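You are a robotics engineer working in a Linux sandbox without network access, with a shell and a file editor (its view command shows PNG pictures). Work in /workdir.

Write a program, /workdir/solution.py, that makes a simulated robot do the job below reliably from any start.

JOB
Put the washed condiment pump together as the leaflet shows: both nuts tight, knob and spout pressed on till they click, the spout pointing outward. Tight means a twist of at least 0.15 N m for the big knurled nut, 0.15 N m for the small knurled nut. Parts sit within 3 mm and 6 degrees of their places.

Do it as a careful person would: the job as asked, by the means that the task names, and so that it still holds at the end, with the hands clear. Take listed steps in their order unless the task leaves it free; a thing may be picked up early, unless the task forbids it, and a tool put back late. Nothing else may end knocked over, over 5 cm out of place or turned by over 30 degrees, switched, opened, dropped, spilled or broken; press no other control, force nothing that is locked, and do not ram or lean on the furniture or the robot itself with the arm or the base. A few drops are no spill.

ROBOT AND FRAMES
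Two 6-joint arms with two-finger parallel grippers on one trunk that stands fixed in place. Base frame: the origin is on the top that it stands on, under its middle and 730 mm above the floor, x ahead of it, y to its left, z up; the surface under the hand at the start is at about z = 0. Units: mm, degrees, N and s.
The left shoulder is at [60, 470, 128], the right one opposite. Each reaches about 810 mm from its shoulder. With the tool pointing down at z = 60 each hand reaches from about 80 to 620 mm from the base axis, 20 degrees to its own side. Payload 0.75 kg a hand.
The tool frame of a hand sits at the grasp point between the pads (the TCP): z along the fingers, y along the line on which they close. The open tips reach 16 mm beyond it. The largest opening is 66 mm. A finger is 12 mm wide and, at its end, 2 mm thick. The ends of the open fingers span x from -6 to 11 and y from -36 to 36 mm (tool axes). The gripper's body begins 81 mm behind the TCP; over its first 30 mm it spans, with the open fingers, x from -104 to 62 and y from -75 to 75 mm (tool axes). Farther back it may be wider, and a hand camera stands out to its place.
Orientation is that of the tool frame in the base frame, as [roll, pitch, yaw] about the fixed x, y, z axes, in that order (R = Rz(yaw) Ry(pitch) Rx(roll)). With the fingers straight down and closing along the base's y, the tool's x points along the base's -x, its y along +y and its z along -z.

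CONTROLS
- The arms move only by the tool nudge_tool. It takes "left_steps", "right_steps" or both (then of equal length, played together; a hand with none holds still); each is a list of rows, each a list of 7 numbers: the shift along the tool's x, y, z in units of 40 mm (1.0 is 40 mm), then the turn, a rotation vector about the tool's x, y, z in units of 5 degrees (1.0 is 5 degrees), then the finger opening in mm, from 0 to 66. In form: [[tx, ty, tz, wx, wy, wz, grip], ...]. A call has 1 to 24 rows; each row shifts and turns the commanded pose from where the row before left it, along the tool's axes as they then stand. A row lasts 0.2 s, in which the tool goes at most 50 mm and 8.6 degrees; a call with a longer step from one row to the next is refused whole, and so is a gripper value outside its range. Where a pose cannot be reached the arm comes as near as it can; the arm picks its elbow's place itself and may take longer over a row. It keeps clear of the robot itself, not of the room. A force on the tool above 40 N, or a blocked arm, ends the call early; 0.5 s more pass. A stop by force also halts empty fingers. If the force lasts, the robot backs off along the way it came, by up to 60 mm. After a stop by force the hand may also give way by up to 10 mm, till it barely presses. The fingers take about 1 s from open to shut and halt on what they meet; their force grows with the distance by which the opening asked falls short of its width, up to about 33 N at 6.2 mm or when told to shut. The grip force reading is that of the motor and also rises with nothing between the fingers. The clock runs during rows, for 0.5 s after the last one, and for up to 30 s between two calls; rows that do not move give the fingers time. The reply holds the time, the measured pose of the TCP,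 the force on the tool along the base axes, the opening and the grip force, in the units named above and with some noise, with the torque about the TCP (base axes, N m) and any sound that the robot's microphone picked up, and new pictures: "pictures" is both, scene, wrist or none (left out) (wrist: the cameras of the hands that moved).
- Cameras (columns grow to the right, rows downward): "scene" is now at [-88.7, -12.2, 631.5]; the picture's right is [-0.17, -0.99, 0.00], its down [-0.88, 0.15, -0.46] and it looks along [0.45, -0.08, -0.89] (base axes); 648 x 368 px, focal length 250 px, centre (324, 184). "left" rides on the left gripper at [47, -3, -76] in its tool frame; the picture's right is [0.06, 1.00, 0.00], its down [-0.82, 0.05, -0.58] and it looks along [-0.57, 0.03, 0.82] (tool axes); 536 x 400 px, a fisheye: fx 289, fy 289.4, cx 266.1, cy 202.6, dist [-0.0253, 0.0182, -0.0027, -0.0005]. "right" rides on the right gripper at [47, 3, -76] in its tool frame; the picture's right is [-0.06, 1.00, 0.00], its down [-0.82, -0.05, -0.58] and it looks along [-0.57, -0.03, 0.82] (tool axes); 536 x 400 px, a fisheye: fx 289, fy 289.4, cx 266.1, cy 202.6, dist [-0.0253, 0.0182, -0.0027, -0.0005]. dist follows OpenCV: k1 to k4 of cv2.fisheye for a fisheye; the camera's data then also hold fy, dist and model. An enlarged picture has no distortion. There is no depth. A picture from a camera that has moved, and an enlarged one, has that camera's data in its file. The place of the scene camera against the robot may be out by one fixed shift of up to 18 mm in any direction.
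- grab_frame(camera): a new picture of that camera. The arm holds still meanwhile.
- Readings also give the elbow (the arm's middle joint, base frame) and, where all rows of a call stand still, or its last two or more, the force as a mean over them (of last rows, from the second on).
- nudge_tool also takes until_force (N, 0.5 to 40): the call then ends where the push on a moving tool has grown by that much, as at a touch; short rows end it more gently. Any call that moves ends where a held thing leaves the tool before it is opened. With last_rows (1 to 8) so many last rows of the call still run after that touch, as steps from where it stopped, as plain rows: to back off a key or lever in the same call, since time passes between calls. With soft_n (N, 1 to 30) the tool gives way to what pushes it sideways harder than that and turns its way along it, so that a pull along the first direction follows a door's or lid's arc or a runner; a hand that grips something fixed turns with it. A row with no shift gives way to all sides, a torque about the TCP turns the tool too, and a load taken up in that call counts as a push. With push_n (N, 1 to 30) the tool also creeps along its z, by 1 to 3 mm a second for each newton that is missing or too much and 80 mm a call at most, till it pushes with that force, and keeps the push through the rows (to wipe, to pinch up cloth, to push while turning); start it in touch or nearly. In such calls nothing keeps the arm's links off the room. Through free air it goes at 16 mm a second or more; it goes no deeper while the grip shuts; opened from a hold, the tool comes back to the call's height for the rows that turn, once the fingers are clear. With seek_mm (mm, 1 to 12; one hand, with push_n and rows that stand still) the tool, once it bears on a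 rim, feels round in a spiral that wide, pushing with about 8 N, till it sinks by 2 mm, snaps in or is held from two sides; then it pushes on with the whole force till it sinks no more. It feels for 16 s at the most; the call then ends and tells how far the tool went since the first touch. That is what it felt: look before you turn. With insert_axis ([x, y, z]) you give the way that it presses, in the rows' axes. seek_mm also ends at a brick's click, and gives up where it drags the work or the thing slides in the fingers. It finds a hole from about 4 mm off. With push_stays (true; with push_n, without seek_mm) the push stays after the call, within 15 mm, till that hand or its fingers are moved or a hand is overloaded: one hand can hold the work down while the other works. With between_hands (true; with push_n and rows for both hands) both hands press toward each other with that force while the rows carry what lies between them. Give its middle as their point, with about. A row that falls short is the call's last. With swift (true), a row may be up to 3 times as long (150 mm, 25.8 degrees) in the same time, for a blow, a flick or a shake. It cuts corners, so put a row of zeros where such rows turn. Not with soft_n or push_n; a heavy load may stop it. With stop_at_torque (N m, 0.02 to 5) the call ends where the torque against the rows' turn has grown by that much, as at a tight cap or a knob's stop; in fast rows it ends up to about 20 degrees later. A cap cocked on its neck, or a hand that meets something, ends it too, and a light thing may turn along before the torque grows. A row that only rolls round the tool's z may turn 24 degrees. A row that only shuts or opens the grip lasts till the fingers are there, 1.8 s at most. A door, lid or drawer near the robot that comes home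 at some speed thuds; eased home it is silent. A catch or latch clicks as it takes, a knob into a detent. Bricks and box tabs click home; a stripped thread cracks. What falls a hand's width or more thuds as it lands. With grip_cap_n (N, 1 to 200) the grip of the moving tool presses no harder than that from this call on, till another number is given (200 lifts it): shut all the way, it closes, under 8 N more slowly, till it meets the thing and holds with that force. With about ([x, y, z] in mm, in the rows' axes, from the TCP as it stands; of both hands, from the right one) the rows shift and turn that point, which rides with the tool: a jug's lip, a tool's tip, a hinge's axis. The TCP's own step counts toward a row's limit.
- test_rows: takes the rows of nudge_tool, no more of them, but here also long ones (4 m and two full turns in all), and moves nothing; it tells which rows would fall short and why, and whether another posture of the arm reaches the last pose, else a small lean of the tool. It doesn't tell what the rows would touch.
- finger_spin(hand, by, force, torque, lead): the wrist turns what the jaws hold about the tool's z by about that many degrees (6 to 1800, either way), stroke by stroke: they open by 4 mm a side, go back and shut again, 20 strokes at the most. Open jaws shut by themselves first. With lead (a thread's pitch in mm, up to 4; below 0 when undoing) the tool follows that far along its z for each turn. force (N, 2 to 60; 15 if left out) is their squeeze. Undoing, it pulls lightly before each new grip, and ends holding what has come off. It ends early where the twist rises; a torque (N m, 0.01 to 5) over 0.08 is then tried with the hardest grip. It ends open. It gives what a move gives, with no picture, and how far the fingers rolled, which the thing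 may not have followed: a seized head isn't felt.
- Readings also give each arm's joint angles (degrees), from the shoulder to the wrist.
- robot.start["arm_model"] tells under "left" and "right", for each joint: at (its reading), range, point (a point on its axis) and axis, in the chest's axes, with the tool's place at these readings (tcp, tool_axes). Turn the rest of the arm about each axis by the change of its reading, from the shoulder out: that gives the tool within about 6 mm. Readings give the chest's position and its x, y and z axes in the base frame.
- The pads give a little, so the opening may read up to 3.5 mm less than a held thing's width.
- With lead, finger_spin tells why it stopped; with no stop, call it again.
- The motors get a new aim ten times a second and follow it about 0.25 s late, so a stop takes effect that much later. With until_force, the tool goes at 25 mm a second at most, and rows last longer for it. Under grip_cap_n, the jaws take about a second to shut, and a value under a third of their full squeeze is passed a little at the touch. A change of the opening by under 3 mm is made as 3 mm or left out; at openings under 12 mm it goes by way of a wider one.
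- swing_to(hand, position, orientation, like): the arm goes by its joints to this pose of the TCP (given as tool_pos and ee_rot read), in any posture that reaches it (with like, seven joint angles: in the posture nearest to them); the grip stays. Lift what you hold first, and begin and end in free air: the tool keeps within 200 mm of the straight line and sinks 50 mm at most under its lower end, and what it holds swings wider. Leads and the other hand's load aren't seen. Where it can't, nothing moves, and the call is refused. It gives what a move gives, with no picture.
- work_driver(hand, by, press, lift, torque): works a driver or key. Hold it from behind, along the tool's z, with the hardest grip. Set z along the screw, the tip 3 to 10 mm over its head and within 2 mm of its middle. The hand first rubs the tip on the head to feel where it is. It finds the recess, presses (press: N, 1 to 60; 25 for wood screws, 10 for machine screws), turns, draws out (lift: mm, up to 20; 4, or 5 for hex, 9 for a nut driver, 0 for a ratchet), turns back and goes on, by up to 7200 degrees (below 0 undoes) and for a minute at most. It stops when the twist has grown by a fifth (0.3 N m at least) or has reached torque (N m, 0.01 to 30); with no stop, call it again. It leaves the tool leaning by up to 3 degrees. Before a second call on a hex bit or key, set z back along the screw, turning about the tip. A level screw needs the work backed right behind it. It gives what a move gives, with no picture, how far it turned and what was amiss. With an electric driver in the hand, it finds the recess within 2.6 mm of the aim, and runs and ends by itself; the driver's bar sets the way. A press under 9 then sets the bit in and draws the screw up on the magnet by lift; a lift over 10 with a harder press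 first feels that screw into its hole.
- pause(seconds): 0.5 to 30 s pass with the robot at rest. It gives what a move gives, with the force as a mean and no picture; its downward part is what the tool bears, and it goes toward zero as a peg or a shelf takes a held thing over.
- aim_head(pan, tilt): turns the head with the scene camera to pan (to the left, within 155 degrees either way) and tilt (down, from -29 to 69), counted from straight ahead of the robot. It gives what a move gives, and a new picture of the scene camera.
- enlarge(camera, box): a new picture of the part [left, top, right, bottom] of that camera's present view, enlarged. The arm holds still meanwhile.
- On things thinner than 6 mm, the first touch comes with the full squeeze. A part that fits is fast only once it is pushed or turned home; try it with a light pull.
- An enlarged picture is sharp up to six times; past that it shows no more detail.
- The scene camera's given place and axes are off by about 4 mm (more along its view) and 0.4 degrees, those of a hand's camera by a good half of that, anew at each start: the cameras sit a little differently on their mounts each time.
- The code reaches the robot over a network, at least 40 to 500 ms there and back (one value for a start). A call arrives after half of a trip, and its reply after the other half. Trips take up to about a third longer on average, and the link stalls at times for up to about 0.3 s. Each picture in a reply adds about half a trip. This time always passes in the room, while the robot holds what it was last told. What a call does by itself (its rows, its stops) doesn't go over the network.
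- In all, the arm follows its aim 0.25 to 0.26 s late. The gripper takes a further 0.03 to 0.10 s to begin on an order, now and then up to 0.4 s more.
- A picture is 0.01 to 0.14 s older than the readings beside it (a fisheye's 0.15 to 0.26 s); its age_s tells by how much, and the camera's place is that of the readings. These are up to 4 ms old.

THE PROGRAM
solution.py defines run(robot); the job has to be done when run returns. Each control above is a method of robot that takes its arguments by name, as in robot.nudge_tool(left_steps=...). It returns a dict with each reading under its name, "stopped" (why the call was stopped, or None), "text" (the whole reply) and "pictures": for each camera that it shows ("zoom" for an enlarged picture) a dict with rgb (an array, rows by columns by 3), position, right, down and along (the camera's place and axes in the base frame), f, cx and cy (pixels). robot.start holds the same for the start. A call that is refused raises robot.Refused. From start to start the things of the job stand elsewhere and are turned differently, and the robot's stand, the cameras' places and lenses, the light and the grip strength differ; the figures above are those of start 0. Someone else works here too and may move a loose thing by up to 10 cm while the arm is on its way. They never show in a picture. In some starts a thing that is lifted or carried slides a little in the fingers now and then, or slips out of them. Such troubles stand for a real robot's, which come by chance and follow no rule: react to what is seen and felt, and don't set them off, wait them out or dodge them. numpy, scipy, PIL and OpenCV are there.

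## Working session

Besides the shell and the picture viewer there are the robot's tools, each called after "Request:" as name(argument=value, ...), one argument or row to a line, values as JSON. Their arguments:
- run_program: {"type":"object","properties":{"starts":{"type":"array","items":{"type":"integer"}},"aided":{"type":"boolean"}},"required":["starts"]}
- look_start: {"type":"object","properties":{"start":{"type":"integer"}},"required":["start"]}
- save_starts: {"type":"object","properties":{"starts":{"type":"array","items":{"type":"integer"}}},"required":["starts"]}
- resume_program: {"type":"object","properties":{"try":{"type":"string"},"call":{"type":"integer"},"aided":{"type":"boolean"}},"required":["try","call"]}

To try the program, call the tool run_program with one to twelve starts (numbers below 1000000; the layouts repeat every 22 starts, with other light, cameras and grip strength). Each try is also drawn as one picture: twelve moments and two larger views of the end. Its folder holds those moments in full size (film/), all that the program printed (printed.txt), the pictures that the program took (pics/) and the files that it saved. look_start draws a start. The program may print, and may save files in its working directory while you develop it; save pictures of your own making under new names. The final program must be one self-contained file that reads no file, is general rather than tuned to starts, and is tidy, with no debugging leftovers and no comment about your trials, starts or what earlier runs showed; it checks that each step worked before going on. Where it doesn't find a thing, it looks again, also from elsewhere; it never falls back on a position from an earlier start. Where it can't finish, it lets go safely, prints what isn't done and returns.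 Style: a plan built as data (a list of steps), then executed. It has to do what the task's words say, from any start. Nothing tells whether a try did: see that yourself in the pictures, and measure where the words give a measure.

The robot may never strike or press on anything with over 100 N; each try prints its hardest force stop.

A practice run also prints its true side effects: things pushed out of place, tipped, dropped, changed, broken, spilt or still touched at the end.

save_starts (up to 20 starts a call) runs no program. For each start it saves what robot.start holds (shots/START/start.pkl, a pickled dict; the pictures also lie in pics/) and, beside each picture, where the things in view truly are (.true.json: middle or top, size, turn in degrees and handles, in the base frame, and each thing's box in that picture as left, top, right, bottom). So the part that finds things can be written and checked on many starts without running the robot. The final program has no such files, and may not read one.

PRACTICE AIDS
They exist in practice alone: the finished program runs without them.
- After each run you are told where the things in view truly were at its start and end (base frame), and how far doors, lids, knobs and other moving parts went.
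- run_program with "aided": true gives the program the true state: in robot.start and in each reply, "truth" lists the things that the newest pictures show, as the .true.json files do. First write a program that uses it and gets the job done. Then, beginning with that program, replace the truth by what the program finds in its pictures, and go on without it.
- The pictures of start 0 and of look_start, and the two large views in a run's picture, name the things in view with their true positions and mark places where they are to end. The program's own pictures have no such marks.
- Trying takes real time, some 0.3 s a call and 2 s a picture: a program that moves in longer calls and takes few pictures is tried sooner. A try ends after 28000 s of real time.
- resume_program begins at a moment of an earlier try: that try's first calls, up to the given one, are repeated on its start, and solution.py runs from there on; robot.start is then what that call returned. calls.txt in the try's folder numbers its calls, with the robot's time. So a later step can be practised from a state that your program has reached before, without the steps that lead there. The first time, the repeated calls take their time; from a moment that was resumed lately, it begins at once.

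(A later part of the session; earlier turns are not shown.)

```bash
cd /workdir; ls -la src dev; cat src/10_geom.py src/20_shapes.py
```

```text
dev:
total 180
drwxr-xr-x 3 agent agent 4096 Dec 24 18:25 .
drwxr-xr-x 8 agent agent 4096 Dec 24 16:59 ..
drwxr-xr-x 2 agent agent 4096 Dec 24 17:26 __pycache__
-rw-r--r-- 1 agent agent 1654 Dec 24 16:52 arm0.py
-rw-r--r-- 1 agent agent 1673 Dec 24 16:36 base.py
-rw-r--r-- 1 agent agent  280 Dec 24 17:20 build.py
-rw-r--r-- 1 agent agent 3362 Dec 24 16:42 camT.pkl
-rw-r--r-- 1 agent agent 1434 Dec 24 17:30 dbg.py
-rw-r--r-- 1 agent agent 2192 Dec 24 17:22 known.py
-rw-r--r-- 1 agent agent 2292 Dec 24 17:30 lib.py
-rw-r--r-- 1 agent agent 5759 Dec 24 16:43 models.py
-rw-r--r-- 1 agent agent  645 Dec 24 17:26 mont.py
-rw-r--r-- 1 agent agent  725 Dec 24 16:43 p.pkl
-rw-r--r-- 1 agent agent 2835 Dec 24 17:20 p1.py
-rw-r--r-- 1 agent agent 5066 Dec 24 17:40 p2.py
-rw-r--r-- 1 agent agent 1740 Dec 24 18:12 p3.py
-rw-r--r-- 1 agent agent  750 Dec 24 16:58 plot.py
-rwxr-xr-x 1 agent agent  214 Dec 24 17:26 show.sh
-rw-r--r-- 1 agent agent  245 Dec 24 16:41 t1.py
-rw-r--r-- 1 agent agent  885 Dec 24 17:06 t10.py
-rw-r--r-- 1 agent agent 1182 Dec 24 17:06 t11.py
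-rw-r--r-- 1 agent agent 2872 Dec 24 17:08 t12.py
-rw-r--r-- 1 agent agent  972 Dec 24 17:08 t13.py
-rw-r--r-- 1 agent agent 2363 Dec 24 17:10 t14.py
-rw-r--r-- 1 agent agent  877 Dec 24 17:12 t15.py
-rw-r--r-- 1 agent agent  197 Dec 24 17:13 t16.py
-rw-r--r-- 1 agent agent 1232 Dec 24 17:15 t17.py
-rw-r--r-- 1 agent agent  945 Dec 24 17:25 t18.py
-rw-r--r-- 1 agent agent  669 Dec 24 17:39 t19.py
-rw-r--r-- 1 agent agent  865 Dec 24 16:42 t2.py
-rw-r--r-- 1 agent agent  860 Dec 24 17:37 t20.py
-rw-r--r-- 1 agent agent 1374 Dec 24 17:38 t21.py
-rw-r--r-- 1 agent agent  201 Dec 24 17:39 t22.py
-rw-r--r-- 1 agent agent  512 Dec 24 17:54 t23.py
-rw-r--r-- 1 agent agent  865 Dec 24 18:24 t24.py
-rw-r--r-- 1 agent agent  508 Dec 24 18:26 t25.py
-rw-r--r-- 1 agent agent 1091 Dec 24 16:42 t3.py
-rw-r--r-- 1 agent agent  570 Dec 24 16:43 t4.py
-rw-r--r-- 1 agent agent 1803 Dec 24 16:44 t5.py
-rw-r--r-- 1 agent agent  458 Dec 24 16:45 t6.py
-rw-r--r-- 1 agent agent  155 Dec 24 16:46 t7.py
-rw-r--r-- 1 agent agent  525 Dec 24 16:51 t8.py
-rw-r--r-- 1 agent agent 1849 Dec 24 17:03 t9.py

src:
total 76
drwxr-xr-x 2 agent agent  4096 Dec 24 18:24 .
drwxr-xr-x 8 agent agent  4096 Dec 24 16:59 ..
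-rw-r--r-- 1 agent agent  2368 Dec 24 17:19 10_geom.py
-rw-r--r-- 1 agent agent 11671 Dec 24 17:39 20_shapes.py
-rw-r--r-- 1 agent agent 10445 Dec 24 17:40 30_vision.py
-rw-r--r-- 1 agent agent  3241 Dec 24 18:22 40_chain.py
-rw-r--r-- 1 agent agent  4648 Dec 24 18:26 45_parts.py
-rw-r--r-- 1 agent agent  9979 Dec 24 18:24 50_arm.py
-rw-r--r-- 1 agent agent  2853 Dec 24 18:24 60_bench.py
-rw-r--r-- 1 agent agent 10975 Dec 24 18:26 65_grasps.py
import copy
import functools
import itertools
from collections import namedtuple

import cv2
import numpy as np
from scipy import ndimage
from scipy.spatial import ConvexHull, cKDTree
from scipy.spatial.transform import Rotation


class Setback(Exception):
    """A try went wrong; the message says how."""


# ---------------------------------------------------------------------------
# Geometry. Lengths are in mm, angles in degrees, poses are 4 x 4 matrices.
# ---------------------------------------------------------------------------

X, Y, Z = np.eye(3)
norm = np.linalg.norm


def vec(*values):
    return np.array(values, float)


def unit(v):
    return v / np.maximum(norm(v, axis=-1, keepdims=True), 1e-12)


def turn(rotvec):
    return Rotation.from_rotvec(np.radians(rotvec)).as_matrix()


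def rotvec_of(R):
    return np.degrees(Rotation.from_matrix(R).as_rotvec())


def angle_between(a, b):
    return np.degrees(np.arctan2(norm(np.cross(a, b)), np.dot(a, b)))


def turn_onto(a, b):
    """The shortest rotation that takes direction a to direction b."""
    return turn(unit(np.cross(a, b)) * angle_between(a, b))


def heading(degrees):
    return vec(np.cos(np.radians(degrees)), np.sin(np.radians(degrees)), 0)


def bearing(v):
    return np.degrees(np.arctan2(v[1], v[0]))


def wrap(degrees):
    return (degrees + 180) % 360 - 180


def frame(p=(0, 0, 0), R=None):
    T = np.eye(4)
    T[:3, 3] = p
    if R is not None:
        T[:3, :3] = R
    return T


def inverse(T):
    return frame(-T[:3, :3].T @ T[:3, 3], T[:3, :3].T)


def apply(T, points):
    return np.asarray(points, float) @ T[:3, :3].T + T[:3, 3]


def shifted(T, v):
    return frame(T[:3, 3] + v, T[:3, :3])


def about(pivot, R):
    """The motion that turns space by R round a point."""
    return frame(pivot - R @ pivot, R)


def motion(x, pivot):
    """The motion given by a shift x[:3] and a rotation vector x[3:] round a point."""
    return shifted(about(pivot, turn(x[3:])), x[:3])


def difference(A, B):
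    """Shift and rotation vector, in base axes, that take pose B to pose A."""
    return np.r_[A[:3, 3] - B[:3, 3], rotvec_of(A[:3, :3] @ B[:3, :3].T)]


def between(A, B, share):
    d = difference(B, A) * share
    return frame(A[:3, 3] + d[:3], turn(d[3:]) @ A[:3, :3])


def spread(*sigmas):
    return np.diag(np.square(np.array(sigmas, float)))


# ---------------------------------------------------------------------------
# Shapes. Each tells which of its edges an eye sees and which points it hides.
# ---------------------------------------------------------------------------

SKIN = 0.2


def circle(radius, step):
    count = int(np.clip(2 * np.pi * radius / step, 10, 120))
    a = np.arange(count) * 2 * np.pi / count
    c, s, o = np.cos(a), np.sin(a), np.zeros(count)
    return np.c_[c, s, o], np.c_[-s, c, o]


def segment(a, b, step):
    count = int(np.clip(round(norm(b - a) / step), 1, 60))
    share = (np.arange(count)[:, None] + 0.5) / count
    return a + share * (b - a), np.tile(unit(b - a), (count, 1))


def joined(pieces):
    if not pieces:
        return np.zeros((0, 3)), np.zeros((0, 3))
    return tuple(np.concatenate(column) for column in zip(*pieces))


def clipped(normals, offsets, points, eye):
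    """The stretch of each line of sight that lies inside a set of half-spaces."""
    height = points @ normals.T - offsets
    rate = (eye - points) @ normals.T
    rate = np.where(np.abs(rate) < 1e-9, 1e-9, rate)
    t = -height / rate
    return np.where(rate < 0, t, 0).max(1, initial=0), np.where(rate > 0, t, 1).min(1, initial=1)


class Lathe:
    """A convex turned solid. profile: (radius, height) from the foot up; rings:
    (radius, height, facing) of further circles on its top (1), foot (-1) or side (0)."""

    def __init__(self, profile, rings=(), place=None, rims=(True, True)):
        self.profile = np.array(profile, float)
        self.rings, self.rims = rings, rims
        self.place = np.eye(4) if place is None else place
        self.back = inverse(self.place)
        d = np.diff(self.profile, axis=0)
        self.faces = np.vstack([(0, -1), unit(np.c_[d[:, 1], -d[:, 0]]), (0, 1)])
        self.radius = self.profile[:, 0].max()
        self.low, self.high = self.profile[0, 1], self.profile[-1, 1]

    def edges(self, eye, step):
        eye = apply(self.back, eye)
        pieces = []
        last = len(self.profile) - 1
        for i, (r, z) in enumerate(self.profile):
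            if (i == 0 and not self.rims[0]) or (i == last and not self.rims[1]):
                continue
            out, along = circle(r, step)
            pair = self.faces[i:i + 2]
            front = np.outer(out @ eye - r, pair[:, 0]) + (eye[2] - z) * pair[:, 1] > 0
            sharp = pair[0] @ pair[1] < 0.8
            seen = front.any(1) if sharp else front[:, 0] != front[:, 1]
            pieces.append(((out * r + z * Z)[seen], along[seen]))
        for (r0, z0), (r1, z1), (nr, nz) in zip(self.profile, self.profile[1:], self.faces[1:]):
            cosine = (r0 - nz * (eye[2] - z0) / max(nr, 1e-6)) / max(np.hypot(*eye[:2]), 1e-6)
            if abs(cosine) < 1 and np.hypot(r1 - r0, z1 - z0) > 0.4 * step:
                for side in (1, -1):
                    out = heading(bearing(eye) + side * np.degrees(np.arccos(cosine)))
                    pieces.append(segment(out * r0 + z0 * Z, out * r1 + z1 * Z, step))
        for r, z, facing in self.rings:
            out, along = circle(r, step)
            seen = np.full(len(out), (eye[2] - z) * facing > 0) if facing else out @ eye > r
            pieces.append(((out * r + z * Z)[seen], along[seen]))
        points, tangents = joined(pieces)
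        return apply(self.place, points), tangents @ self.place[:3, :3].T

    def hides(self, points, eye, grow=0.0):
        points, eye = apply(self.back, points), apply(self.back, eye)
        grow -= SKIN
        t0, t1 = clipped(np.array([Z, -Z]), vec(self.high + grow, grow - self.low), points, eye)
        p, d = points[:, :2], (eye - points)[:, :2]
        a = np.maximum((d * d).sum(1), 1e-9)
        b = (p * d).sum(1)
        disc = b * b - a * ((p * p).sum(1) - (self.radius + grow) ** 2)
        root = np.sqrt(np.maximum(disc, 0))
        return (disc > 0) & (np.maximum(t0, (-b - root) / a) < np.minimum(t1, (-b + root) / a))

    def beads(self):
        """Points that stand for the solid's surface in clearance tests."""
        heights = np.linspace(self.low, self.high, int((self.high - self.low) / 7) + 2)
        ring = circle(self.radius, 7)[0] * self.radius
        lids = [ring * share + z * Z for z in (self.low, self.high) for share in (0.5,) if self.radius > 10]
        return apply(self.place, np.concatenate([ring + z * Z for z in heights] + lids))


def drum(radius, low, high, **more):
    return Lathe([(radius, low), (radius, high)], **more)


def pipe(a, b, radius, **more):
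    a, b = np.array(a, float), np.array(b, float)
    return drum(radius, 0, norm(b - a), place=frame(a, turn_onto(Z, b - a)), **more)


class Ball:
    def __init__(self, radius):
        self.radius, self.centre = radius, radius * Z

    def edges(self, eye, step):
        d = eye - self.centre
        sine = self.radius / norm(d)
        out, along = circle(self.radius, step)
        R = turn_onto(Z, d)
        return self.centre + self.radius * (out * np.sqrt(1 - sine ** 2) + sine * Z) @ R.T, along @ R.T

    def hides(self, points, eye, grow=0.0):
        d = unit(eye - points)
        ahead = np.maximum(((self.centre - points) * d).sum(1), 0)
        return norm(points + ahead[:, None] * d - self.centre, axis=1) < self.radius + grow - SKIN

    def beads(self):
        return np.vstack([circle(self.radius, 7)[0] * self.radius + self.centre, 0 * Z, 2 * self.centre])


class Slab:
    """An upright prism on a convex outline (anticlockwise); holes: (x, y, radius)."""

    def __init__(self, outline, low, high, holes=()):
        self.corners = np.c_[np.array(outline, float), np.zeros(len(outline))]
        self.ends = np.roll(self.corners, -1, axis=0)
        self.sides = unit(np.cross(self.ends - self.corners, Z))
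        self.low, self.high, self.holes = low, high, holes
        self.normals = np.vstack([self.sides, Z, -Z])
        self.offsets = np.r_[(self.sides * self.corners).sum(1), high, -low]

    def edges(self, eye, step):
        pieces = []
        front = self.normals @ eye > self.offsets
        for z, face in ((self.high, front[-2]), (self.low, front[-1])):
            for a, b, side in zip(self.corners, self.ends, front):
                if face or side:
                    pieces.append(segment(a + z * Z, b + z * Z, step))
            for x, y, r in self.holes if face else ():
                out, along = circle(r, step)
                pieces.append((out * r + (x, y, z), along))
        return joined(pieces)

    def hides(self, points, eye, grow=0.0):
        t0, t1 = clipped(self.normals, self.offsets + grow - SKIN, points, eye)
        return t0 < t1

    def beads(self):
        rim = np.concatenate([segment(a, b, 7)[0] for a, b in zip(self.corners, self.ends)])
        grid = np.array(list(itertools.product(*map(np.arange, rim.min(0)[:2], rim.max(0)[:2], (9, 9)), [0])))
        inner = grid[(grid @ self.sides.T < self.offsets[:-2] - 3).all(1)]
        for x, y, r in self.holes:
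            inner = inner[norm(inner - (x, y, 0), axis=1) > r]
        return np.concatenate([inner + self.high * Z, rim + self.high * Z, rim + self.low * Z])


class Hull:
    """The convex hull of some corners."""

    def __init__(self, corners):
        self.corners = np.array(corners, float)
        hull = ConvexHull(self.corners)
        self.normals, self.offsets = hull.equations[:, :3], -hull.equations[:, 3]
        self.creases = [(i, j, np.intersect1d(hull.simplices[i], hull.simplices[j]))
                        for i, row in enumerate(hull.neighbors) for j in row if i < j]

    def edges(self, eye, step):
        front = self.normals @ eye > self.offsets
        return joined([segment(*self.corners[ends], step) for i, j, ends in self.creases if front[i] != front[j]])

    def hides(self, points, eye, grow=0.0):
        t0, t1 = clipped(self.normals, self.offsets + grow - SKIN, points, eye)
        return t0 < t1

    def beads(self):
        return self.corners


def block(*spans):
    return Hull(list(itertools.product(*spans)))


class Coil:
    """A round wire wound through the given heights, so many of them to a turn."""

    def __init__(self, radius, wire, heights, per_turn):
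        self.wire, self.heights = wire, heights
        self.turns = np.arange(len(heights)) / per_turn
        self.path = np.c_[radius * np.cos(2 * np.pi * self.turns), radius * np.sin(2 * np.pi * self.turns), heights]
        self.along = unit(np.gradient(self.path, axis=0))
        self.envelope = drum(radius + wire, heights[0] - wire, heights[-1] + wire)

    def edges(self, eye, step):
        every = max(1, int(step / 1.5))
        path, along = (np.tile(values[::every], (2, 1)) for values in (self.path, self.along))
        way = eye - path
        points = path + self.wire * unit(np.cross(along, way)) * np.repeat((1, -1), len(path) // 2)[:, None]
        ahead = -2 * (path * way)[:, :2].sum(1) / np.maximum((way[:, :2] ** 2).sum(1), 1e-9)
        crossing = points + ahead[:, None] * way
        turns = (np.arctan2(crossing[:, 1], crossing[:, 0]) / (2 * np.pi) % 1)[:, None] + np.arange(self.turns[-1])
        gap = np.abs(np.interp(turns, self.turns, self.heights) - crossing[:, 2:]).min(1)
        seen = (ahead < 0) | (gap * norm(unit(way)[:, :2], axis=1) > self.wire)
        return points[seen], along[seen]

    def hides(self, points, eye, grow=0.0):
        return self.envelope.hides(points, eye, grow)

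    def beads(self):
        return self.envelope.beads()


def oblong(length, width, corner=0.0):
    outline = []
    for quarter, (sx, sy) in enumerate(((1, 1), (-1, 1), (-1, -1), (1, -1))):
        centre = vec(sx * (length / 2 - corner), sy * (width / 2 - corner))
        for a in np.linspace(0, 90, 6) if corner else (0,):
            outline.append(centre + corner * heading(90 * quarter + a)[:2])
    return outline


class Thing:
    """Shapes at a pose in the base frame. doubt is the pose's covariance round its middle."""

    def __init__(self, name, shapes, T=None):
        self.name, self.shapes = name, shapes
        self.T = np.eye(4) if T is None else T
        self.doubt = spread(1, 1, 1, 1, 1, 1)
        self.cloud = np.concatenate([shape.beads() for shape in shapes])
        self.centre = (self.cloud.min(0) + self.cloud.max(0)) / 2
        self.radius = norm(self.cloud - self.centre, axis=1).max()

    @property
    def middle(self):
        return apply(self.T, self.centre)

    @property
    def axis(self):
        return self.T[:3, 2]

    def at(self, T):
        other = copy.copy(self)
        other.T = T
        return other

    def moved(self, move):
        return self.at(move @ self.T)

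    def beads(self):
        return apply(self.T, self.cloud)

    def edges(self, eye, step):
        eye = apply(inverse(self.T), eye)
        pieces = [shape.edges(eye, step) for shape in self.shapes]
        points, tangents = joined(pieces)
        if len(pieces) > 1:
            owner = np.repeat(np.arange(len(pieces)), [len(piece[0]) for piece in pieces])
            hidden = np.any([shape.hides(points, eye) & (owner != i) for i, shape in enumerate(self.shapes)], axis=0)
            points, tangents = points[~hidden], tangents[~hidden]
        return apply(self.T, points), tangents @ self.T[:3, :3].T

    def hides(self, points, eye, grow=0.0):
        hidden = norm(np.cross(self.middle - eye, unit(points - eye)), axis=1) < self.radius + grow + 2
        if hidden.any():
            back = inverse(self.T)
            points, eye = apply(back, points[hidden]), apply(back, eye)
            hidden[hidden] = np.any([shape.hides(points, eye, grow) for shape in self.shapes], axis=0)
        return hidden
```

```bash
cd /workdir; cat src/30_vision.py src/40_chain.py src/45_parts.py
```

```text
# ---------------------------------------------------------------------------
# Pictures, and fitting shapes to their edges.
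# ---------------------------------------------------------------------------

Fit = namedtuple("Fit", "move share count information")


def doubled(normals):
    return np.c_[normals[:, 0] ** 2 - normals[:, 1] ** 2, 2 * normals.prod(1)].astype(np.float32)


class View:
    """A picture with its lens and its camera's pose."""

    def __init__(self, picture, T=None):
        self.image = cv2.GaussianBlur(picture["rgb"].astype(np.float32), (0, 0), 0.8)
        self.size = vec(*self.image.shape[1::-1])
        self.focal = vec(picture["f"], picture.get("fy", picture["f"]))
        self.centre = vec(picture["cx"], picture["cy"]) - 0.5
        self.dist = picture.get("dist")
        axes = np.c_[picture["right"], picture["down"], picture["along"]]
        self.told = frame(picture["position"], Rotation.from_matrix(axes).as_matrix())
        self.T = self.told if T is None else T
        self.fields = {}

    @property
    def eye(self):
        return self.T[:3, 3]

    def project(self, points):
        p = (np.atleast_2d(points) - self.eye) @ self.T[:3, :3]
        if self.dist is None:
            return p[:, :2] / np.maximum(p[:, 2:], 1e-3) * self.focal + self.centre
        r = np.maximum(norm(p[:, :2], axis=1), 1e-9)
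        theta = np.arctan2(r, p[:, 2])
        bent = theta * np.polyval([*self.dist[::-1], 1], np.minimum(theta, 1.3) ** 2)
        return p[:, :2] * (bent / r)[:, None] * self.focal + self.centre

    def rays(self, pixels):
        p = (np.atleast_2d(pixels) - self.centre) / self.focal
        if self.dist is not None:
            bent = theta = np.maximum(norm(p, axis=1), 1e-9)
            for _ in range(4):
                theta = bent / np.polyval([*self.dist[::-1], 1], theta ** 2)
            p = p * (np.tan(theta) / bent)[:, None]
        return unit(np.c_[p, np.ones(len(p))]) @ self.T[:3, :3].T

    def on_level(self, pixels, z):
        d = self.rays(pixels)
        return self.eye + d * ((z - self.eye[2]) / np.minimum(d[:, 2], -1e-3))[:, None]

    def scale(self, point):
        """Pixels per mm at a point."""
        return self.focal[0] / norm(point - self.eye)

    def inside(self, pixels, margin=3):
        return ((pixels >= margin) & (pixels <= self.size - 1 - margin)).all(1)

    def sample(self, pixels, image=None):
        grid = np.atleast_3d(pixels).astype(np.float32) if pixels.ndim > 2 else pixels[None].astype(np.float32)
        values = cv2.remap(self.image if image is None else image, grid, None, cv2.INTER_LINEAR,
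                           borderMode=cv2.BORDER_REPLICATE)
        return values if pixels.ndim > 2 else values[0]

    def outline(self, things, hiders=(), spacing=4.0):
        """Visible edge points of the things: in space, in the picture, and their normals there."""
        pieces = []
        for thing in things:
            points, tangents = thing.edges(self.eye, spacing / self.scale(thing.T[:3, 3]))
            seen = self.inside(self.project(points))
            for other in things:
                if other is not thing:
                    seen &= ~other.hides(points, self.eye)
            for other in hiders:
                seen &= ~other.hides(points, self.eye, 1.0)
            pieces.append((points[seen], tangents[seen]))
        points, tangents = joined(pieces)
        pixels = self.project(points)
        along = self.project(points + 0.1 * tangents) - pixels
        return points, pixels, unit(along)[:, ::-1] * (1, -1)

    def seek_edges(self, pixels, normals, reach):
        """For each point the way along its normal to the likeliest edge, and that edge's weight."""
        k = np.arange(-reach - 1.5, reach + 1.6, 0.5)
        line = pixels[:, None] + k[None, :, None] * normals[:, None]
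        aside = (normals[:, ::-1] * (1.5, -1.5))[:, None]
        strips = [self.sample(line + s * aside) for s in (-1, 0, 1)]
        profile = sum(strips) / 3
        slope = norm(profile[:, 4:] - profile[:, :-4], axis=2) / 2
        sideways = norm(strips[2] - strips[0], axis=2)[:, 3:-3] / 3
        before, here, after = slope[:, :-2], slope[:, 1:-1], slope[:, 2:]
        strength = here / (here + 8.0) * ((here > before) & (here >= after) & (here > 2 * sideways) & (here > 2))
        k = k[3:-3]
        best = np.argmax(strength * np.exp(-0.5 * (k / reach) ** 2), axis=1)
        pick = np.arange(len(pixels)), best
        curve = np.minimum(before[pick] - 2 * here[pick] + after[pick], -1e-6)
        return k[best] + 0.25 * (before[pick] - after[pick]) / curve, strength[pick]

    def field(self, blur):
        """Edge direction (doubled angle) times strength, spread by a blur."""
        if not self.fields:
            gx, gy = (cv2.Sobel(self.image, cv2.CV_32F, *d, scale=1 / 8) for d in ((1, 0), (0, 1)))
            a, b = (gx * gx - gy * gy).sum(2), 2 * (gx * gy).sum(2)
            power = np.hypot(a, b) + 1e-6
            slope, half = np.sqrt(power), np.arctan2(b, a) / 2
            here = np.dstack(np.meshgrid(np.arange(self.size[0]), np.arange(self.size[1])))
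            step = np.dstack([np.cos(half), np.sin(half)])
            crest = (slope >= self.sample(here + step, slope)) & (slope > self.sample(here - step, slope))
            weight = crest * power / (power + 36.0) * (slope > 2.5)
            self.fields[0] = (np.dstack([a, b]) * (weight / power)[..., None]).astype(np.float32)
        if blur not in self.fields:
            wide = cv2.GaussianBlur(self.fields[0], (0, 0), blur) * (2.5 * blur)
            self.fields[blur] = wide / np.maximum(norm(wide, axis=2, keepdims=True), 1)
        return self.fields[blur]

    def slide(self, pixels, normals, reach, blur=1.5):
        """How well an outline lies on edges for each shift within reach: (scores, shifts)."""
        field, stride = self.field(blur), max(1, int(blur))
        reach = int(reach / stride + 1) * stride
        spots = np.round(pixels).astype(int)
        low, high = spots.min(0) - reach, spots.max(0) + reach + 1
        patch = np.zeros((*(high - low)[::-1], 2), np.float32)
        a, b = np.maximum(low, 0), np.minimum(high, self.size.astype(int))
        patch[a[1] - low[1]:b[1] - low[1], a[0] - low[0]:b[0] - low[0]] = field[a[1]:b[1], a[0]:b[0]]
        k = np.arange(-reach, reach + 1, stride)
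        total = np.zeros((len(k), len(k), 2), np.float32)
        for (u, v), d in zip(spots - low - reach, doubled(normals)):
            total += patch[v:v + 2 * reach + 1:stride, u:u + 2 * reach + 1:stride] * d
        return total.sum(2) / len(spots), np.dstack(np.meshgrid(k, k))

    def agreement(self, things, hiders=(), blur=1.5):
        """How well the things' outline lies on edges, from about 0 to 1."""
        _, pixels, normals = self.outline(things, hiders)
        if len(pixels) < 8:
            return 0.0
        return float((self.sample(pixels, self.field(blur)) * doubled(normals)).sum(1).mean())

    def best_shift(self, things, reach, hiders=(), blur=1.5):
        """The shift in the picture that lays the things' outline best on edges, and its score."""
        _, pixels, normals = self.outline(things, hiders, 5.0)
        if len(pixels) < 8:
            return np.zeros(2), 0.0
        scores, shifts = self.slide(pixels, normals, reach, blur)
        best = np.unravel_index(np.argmax(scores), scores.shape)
        return shifts[best].astype(float), float(scores[best])


def fit(things, views, pivot, doubt, start=None, hiders=(), reaches=(6, 4, 3, 2, 1.5, 1.5)):
    """The common motion of the things that lays their edges on those in the views.

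    doubt is the covariance, before looking, of the shift and of the turn round the pivot."""
    prior = np.linalg.inv(doubt)
    x = np.zeros(6) if start is None else np.array(start, float)
    result = Fit(motion(x, pivot), 0.0, 0, np.zeros((6, 6)))
    for reach in reaches:
        move = motion(x, pivot)
        moved = [thing.at(move @ thing.T) for thing in things]
        rows = []
        for view in views:
            points, pixels, normals = view.outline(moved, hiders)
            if len(points):
                slopes = np.stack([((view.project(points + 0.01 * e) - pixels) * normals).sum(1) * 100
                                   for e in (X, Y, Z)], axis=1)
                turning = np.radians(np.cross(points - pivot - x[:3], slopes))
                rows.append((np.c_[slopes, turning], *view.seek_edges(pixels, normals, reach)))
        if not rows:
            return result
        J, gap, strength = (np.concatenate(column) for column in zip(*rows))
        step = np.zeros(6)
        trust = min(1.0, 60 / len(gap)) / 0.3 ** 2
        for _ in range(6):
            weight = trust * strength / (1 + ((gap - J @ step) / (0.25 * reach + 0.1)) ** 2) ** 1.5
            information = J.T @ (J * weight[:, None])
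            step = np.linalg.solve(information + prior, J.T @ (weight * gap) - prior @ x)
        x = np.r_[x[:3] + step[:3], rotvec_of(turn(step[3:]) @ turn(x[3:]))]
        share = np.mean((strength > 0) & (np.abs(gap - J @ step) < 1.0))
        result = Fit(motion(x, pivot), float(share), len(gap), information)
    return result


def sight(things, view, pivot, doubt, hiders=(), rolls=(0,)):
    """Like fit, but it first searches the picture as widely as the doubt asks for."""
    points, pixels, _ = view.outline(things, hiders)
    if len(points) < 8:
        return Fit(np.eye(4), 0.0, 0, np.zeros((6, 6)))
    spot = points[np.argmin(norm(pixels - pixels.mean(0), axis=1))]
    J = np.transpose([view.project(apply(motion(0.01 * e, pivot), spot))[0] - view.project(spot)[0]
                      for e in np.eye(6)]) * 100
    scatter = J @ doubt @ J.T + 0.01 * np.eye(2)
    reach = min(3 * np.sqrt(np.linalg.eigvalsh(scatter)[-1]), 120)
    trials = []
    for roll in rolls:
        spun = about(view.eye, turn(unit(spot - view.eye) * roll))
        shift, score = view.best_shift([thing.moved(spun) for thing in things], reach, hiders, 3 if reach > 25 else 1.5)
        trials.append((score, motion(doubt @ J.T @ np.linalg.solve(scatter, shift), pivot) @ spun))
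    move = max(trials, key=lambda trial: trial[0])[1]
    start = np.r_[apply(move, pivot) - pivot, rotvec_of(move[:3, :3])]
    reaches = [r for r in (12, 9, 6, 4) if r < reach / 3] + [3, 2, 1.5, 1.5]
    return fit(things, [view], pivot, doubt, start, hiders, reaches)


# ---------------------------------------------------------------------------
# Kinematics of an arm: waist, shoulder, elbow, forearm roll, wrist, wrist roll.
# ---------------------------------------------------------------------------

JOINTS = [0, 1, 3, 4, 5, 6]
JOINT_AXES = np.array([Z, Y, Y, Z, Y, Z])
DOWN = np.diag([-1.0, 1.0, -1.0])


def hinge(axis, degrees):
    c, s = np.cos(np.radians(degrees)), np.sin(np.radians(degrees))
    return np.array([[c, -s, 0], [s, c, 0], [0, 0, 1]] if axis[2] else [[c, 0, s], [0, 1, 0], [-s, 0, c]])


class Chain:
    def __init__(self, model, chest):
        at, axes, points = (np.array(model[key], float)[JOINTS] for key in ("at", "axis", "point"))
        shoulder, elbow, wrist = points[[1, 2, 4]]
        self.signs = np.ones(6)
        R = np.eye(3)
        for j, axis in enumerate(JOINT_AXES):
            self.signs[j] = np.sign(axes[j] @ R @ axis)
            R = R @ hinge(axis, self.signs[j] * at[j])
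            if j == 1:
                upper = R.T @ (elbow - shoulder) * (1, 0, 1)
        self.shoulder = shoulder + chest[2] * Z
        self.links = np.array([0 * Z, upper, 0 * Z, norm(wrist - elbow) * Z, 0 * Z, norm(model["tcp"] - wrist) * Z])
        self.low, self.high = np.sort(np.array(model["range"])[JOINTS] * self.signs[:, None]).T

    def skeleton(self, q):
        """The joints' places and axes, and the tool's pose."""
        p, R, places, axes = self.shoulder, np.eye(3), [], []
        for axis, angle, link in zip(JOINT_AXES, q, self.links):
            R = R @ hinge(axis, angle)
            places.append(p)
            axes.append(R @ axis)
            p = p + R @ link
        return np.array(places), np.array(axes), frame(p, R)

    def pose(self, q):
        return self.skeleton(q)[2]

    def jacobian(self, q):
        places, axes, T = self.skeleton(q)
        return np.vstack([np.radians(np.cross(axes, T[:3, 3] - places)).T, axes.T])

    def postures(self, T):
        """The joint angles that reach poses with the elbow up and the wrist bent down; NaN where none do."""
        R = T[..., :3, :3]
        w = T[..., :3, 3] - R @ self.links[5] - self.shoulder
        a, b, c = norm(self.links[1]), self.links[3, 2], norm(w, axis=-1)
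        c = np.where((c > abs(a - b) + 20) & (c < a + b - 2), c, np.nan)
        waist = np.arctan2(w[..., 1], w[..., 0])
        lean = np.arccos(w[..., 2] / c)
        shoulder = lean - np.arccos((a * a + c * c - b * b) / (2 * a * c)) - np.radians(angle_between(self.links[1], Z))
        fore = lean + np.arccos((b * b + c * c - a * a) / (2 * b * c))
        along = np.stack([np.sin(fore) * np.cos(waist), np.sin(fore) * np.sin(waist), np.cos(fore)], axis=-1)
        side = np.stack([-np.sin(waist), np.cos(waist), 0 * waist], axis=-1)
        R = np.stack([np.cross(side, along), side, along], axis=-2) @ R
        roll, spin = np.arctan2(R[..., 1, 2], R[..., 0, 2]), np.arctan2(R[..., 2, 1], -R[..., 2, 0])
        bend = np.arccos(np.clip(R[..., 2, 2], -1, 1))
        return np.degrees(np.stack([waist, shoulder, fore - shoulder, roll, bend, spin], axis=-1))

    def room(self, q):
        """Degrees left to the nearest joint limit."""
        return np.minimum(q - self.low, self.high - q).min(-1)
# ---------------------------------------------------------------------------
# The pump's parts and what stands round them. A part's origin is the middle of
# its foot as it sits in the pump; the spout and the riser point along x.
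# ---------------------------------------------------------------------------

BARREL, RISER = vec(-33, 0, 0), vec(37, 0, 0)


def fillet(radius, height, size, top):
    """The profile of a rounded rim."""
    angles = np.radians((90, 60, 30, 0) if top else (0, 30, 60, 90))
    return [(radius - size + size * np.sin(a), height + (-size if top else size) * (1 - np.cos(a))) for a in angles]


def spout_shapes():
    path = [(13.5, 0, 27.4), (44.5, 0, 31.3), (53.5, 0, 27.6), (63.6, 0, 15.2)]
    cap = Lathe([(14.5, 0), *fillet(14.5, 36, 2.5, True)], rings=[(11.3, 0, -1)])
    return [cap] + [pipe(a, b, 5.4, rims=(False, b is path[-1])) for a, b in zip(path, path[1:])]


def rests(*ways):
    """Rotations in which a thing may lie: each way is (spin, pitch, step between yaws)."""
    return [turn(Z * yaw) @ turn(Y * pitch) @ turn(Z * spin)
            for spin, pitch, step in ways for yaw in range(0, 360, step)]


STANDING, INVERTED, LYING = (0, 0, 360), (0, 180, 360), (0, 90, 20)
Kind = namedtuple("Kind", "thing tone rests steady")


def kind(name, shapes, tone, ways, steady=(STANDING,)):
    """ways: how the thing may be found; steady: how it may be set down."""
    return name, Kind(Thing(name, shapes), tone, rests(*ways), rests(*steady))


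COLLAR = [drum(12, 0, 15, rings=[(6.3, 15, 1), (6.3, 0, -1)])]
KINDS = dict([
    kind("body", [Slab(oblong(134.4, 74.5, 18), 0, 17.8),
                  drum(20.9, 17.8, 85, place=frame(BARREL)),
                  drum(18, 85, 107, rings=[(15.3, 107, 1)], place=frame(BARREL)),
                  drum(13.9, 17.8, 85, place=frame(RISER)),
                  drum(11, 85, 128, rings=[(7.6, 128, 1)], place=frame(RISER))], None, [(0, 0, 10)]),
    kind("cover plate", [Slab(oblong(148, 58), 0, 8, holes=[(BARREL[0], 0, 18.9), (RISER[0], 0, 11.8)])],
         "black", [(0, 0, 6)], [(0, 0, 45)]),
    kind("inlet ball", [Ball(9.5)], "white", [STANDING]),
    kind("outlet ball", [Ball(7)], "red", [STANDING]),
    kind("first collar", COLLAR, "yellow", [STANDING, (0, 26, 45), (0, 90, 30)]),
    kind("second collar", COLLAR, "yellow", [STANDING, (0, 26, 45), (0, 90, 30)]),
    kind("knob", [Lathe(fillet(18.8, 12.2, 2.7, False) + fillet(18.8, 26, 2.7, True)),
                  drum(10.8, 0, 12.2, rings=[(6.1, 0, -1)], rims=(True, False))],
         "black", [STANDING, INVERTED, LYING, (0, 22, 60), (0, 55, 30)], [STANDING, (0, 90, 45)]),
    kind("big nut", [drum(23.5, 0, 21, rings=[(6.3, 21, 1), (18.4, 0, -1)])],
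         None, [STANDING, INVERTED, (0, 13, 60), (0, 90, 30)]),
    kind("small nut", [drum(16.5, 0, 14, rings=[(11.4, 14, 1), (11.4, 0, -1)])],
         None, [STANDING, (0, 18, 60), (0, 90, 30)]),
    kind("plunger", [Lathe([(14, 0), (14.9, 1), (14.9, 16.3)], rings=[(14.9, 6, 0), (14.9, 9.6, 0)]),
                     Lathe([(5.9, 16.3), (5.9, 96.5), (4.9, 97.5)])], "white", [STANDING, (0, 96.3, 10)],
         [STANDING, (0, 96.3, 45)]),
    kind("spout", spout_shapes(), None, [(0, 0, 15), (0, 178, 12), (82, 90, 12), (-82, 90, 12)],
         [(82, 90, 45), (-82, 90, 45), (0, 178, 45)]),
    kind("spring", [Coil(12.85, 1.1, np.interp(np.arange(199) / 22, (0.75, 8.25), (1.15, 56.85)), 22)], None,
         [(0, 0, 45)] + [(spin, 90, 15) for spin in (0, 90, 180, 270)], [STANDING, (0, 90, 45)]),
    kind("peg board", [Slab(oblong(169, 219), 0, 8),
                       drum(10.3, 8, 32.5, place=frame((-40, 75.3, 0))),
                       drum(9.3, 8, 25, place=frame((-45, 0.3, 0))),
                       drum(20.1, 8, 19.7, rings=[(15.9, 19.7, 1)], place=frame((40, 5.4, 0))),
                       drum(11, 8, 10.5, rings=[(7, 10.5, 1)], place=frame((-45, -70, 0))),
                       drum(8.8, 8, 10, rings=[(5, 10, 1)], place=frame((40, -70, 0)))], "blue", [(0, 0, 3)]),
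    kind("drying board", [Slab(oblong(189, 229), 0, 8)]
         + [Slab(np.array(oblong(8, 68)) + (x, 74), 8, 20) for x in (-60, 60)], "blue", [(0, 0, 3)]),
    kind("leaflet", [Slab(np.array(oblong(300, 420)) - (150, 0), -3, 0)], "white", [(0, 119.5, 3)]),
])
BOARDS = ("peg board", "drying board")
PARTS = [name for name in KINDS if name not in (*BOARDS, "leaflet")]

FOOT = Thing("trunk foot", [drum(50.3, 0, 32.6, rims=(False, True))], frame((1.8, 0.3, 0)))
POLE = Thing("trunk", [pipe((0, 0, 30), (-150, 0, 560), 30)])
ARM_BASE = Thing("arm base", [Slab([111 * heading(22.5 + 45 * k)[:2] for k in range(8)], 0, 20), drum(72, 20, 150)])
```

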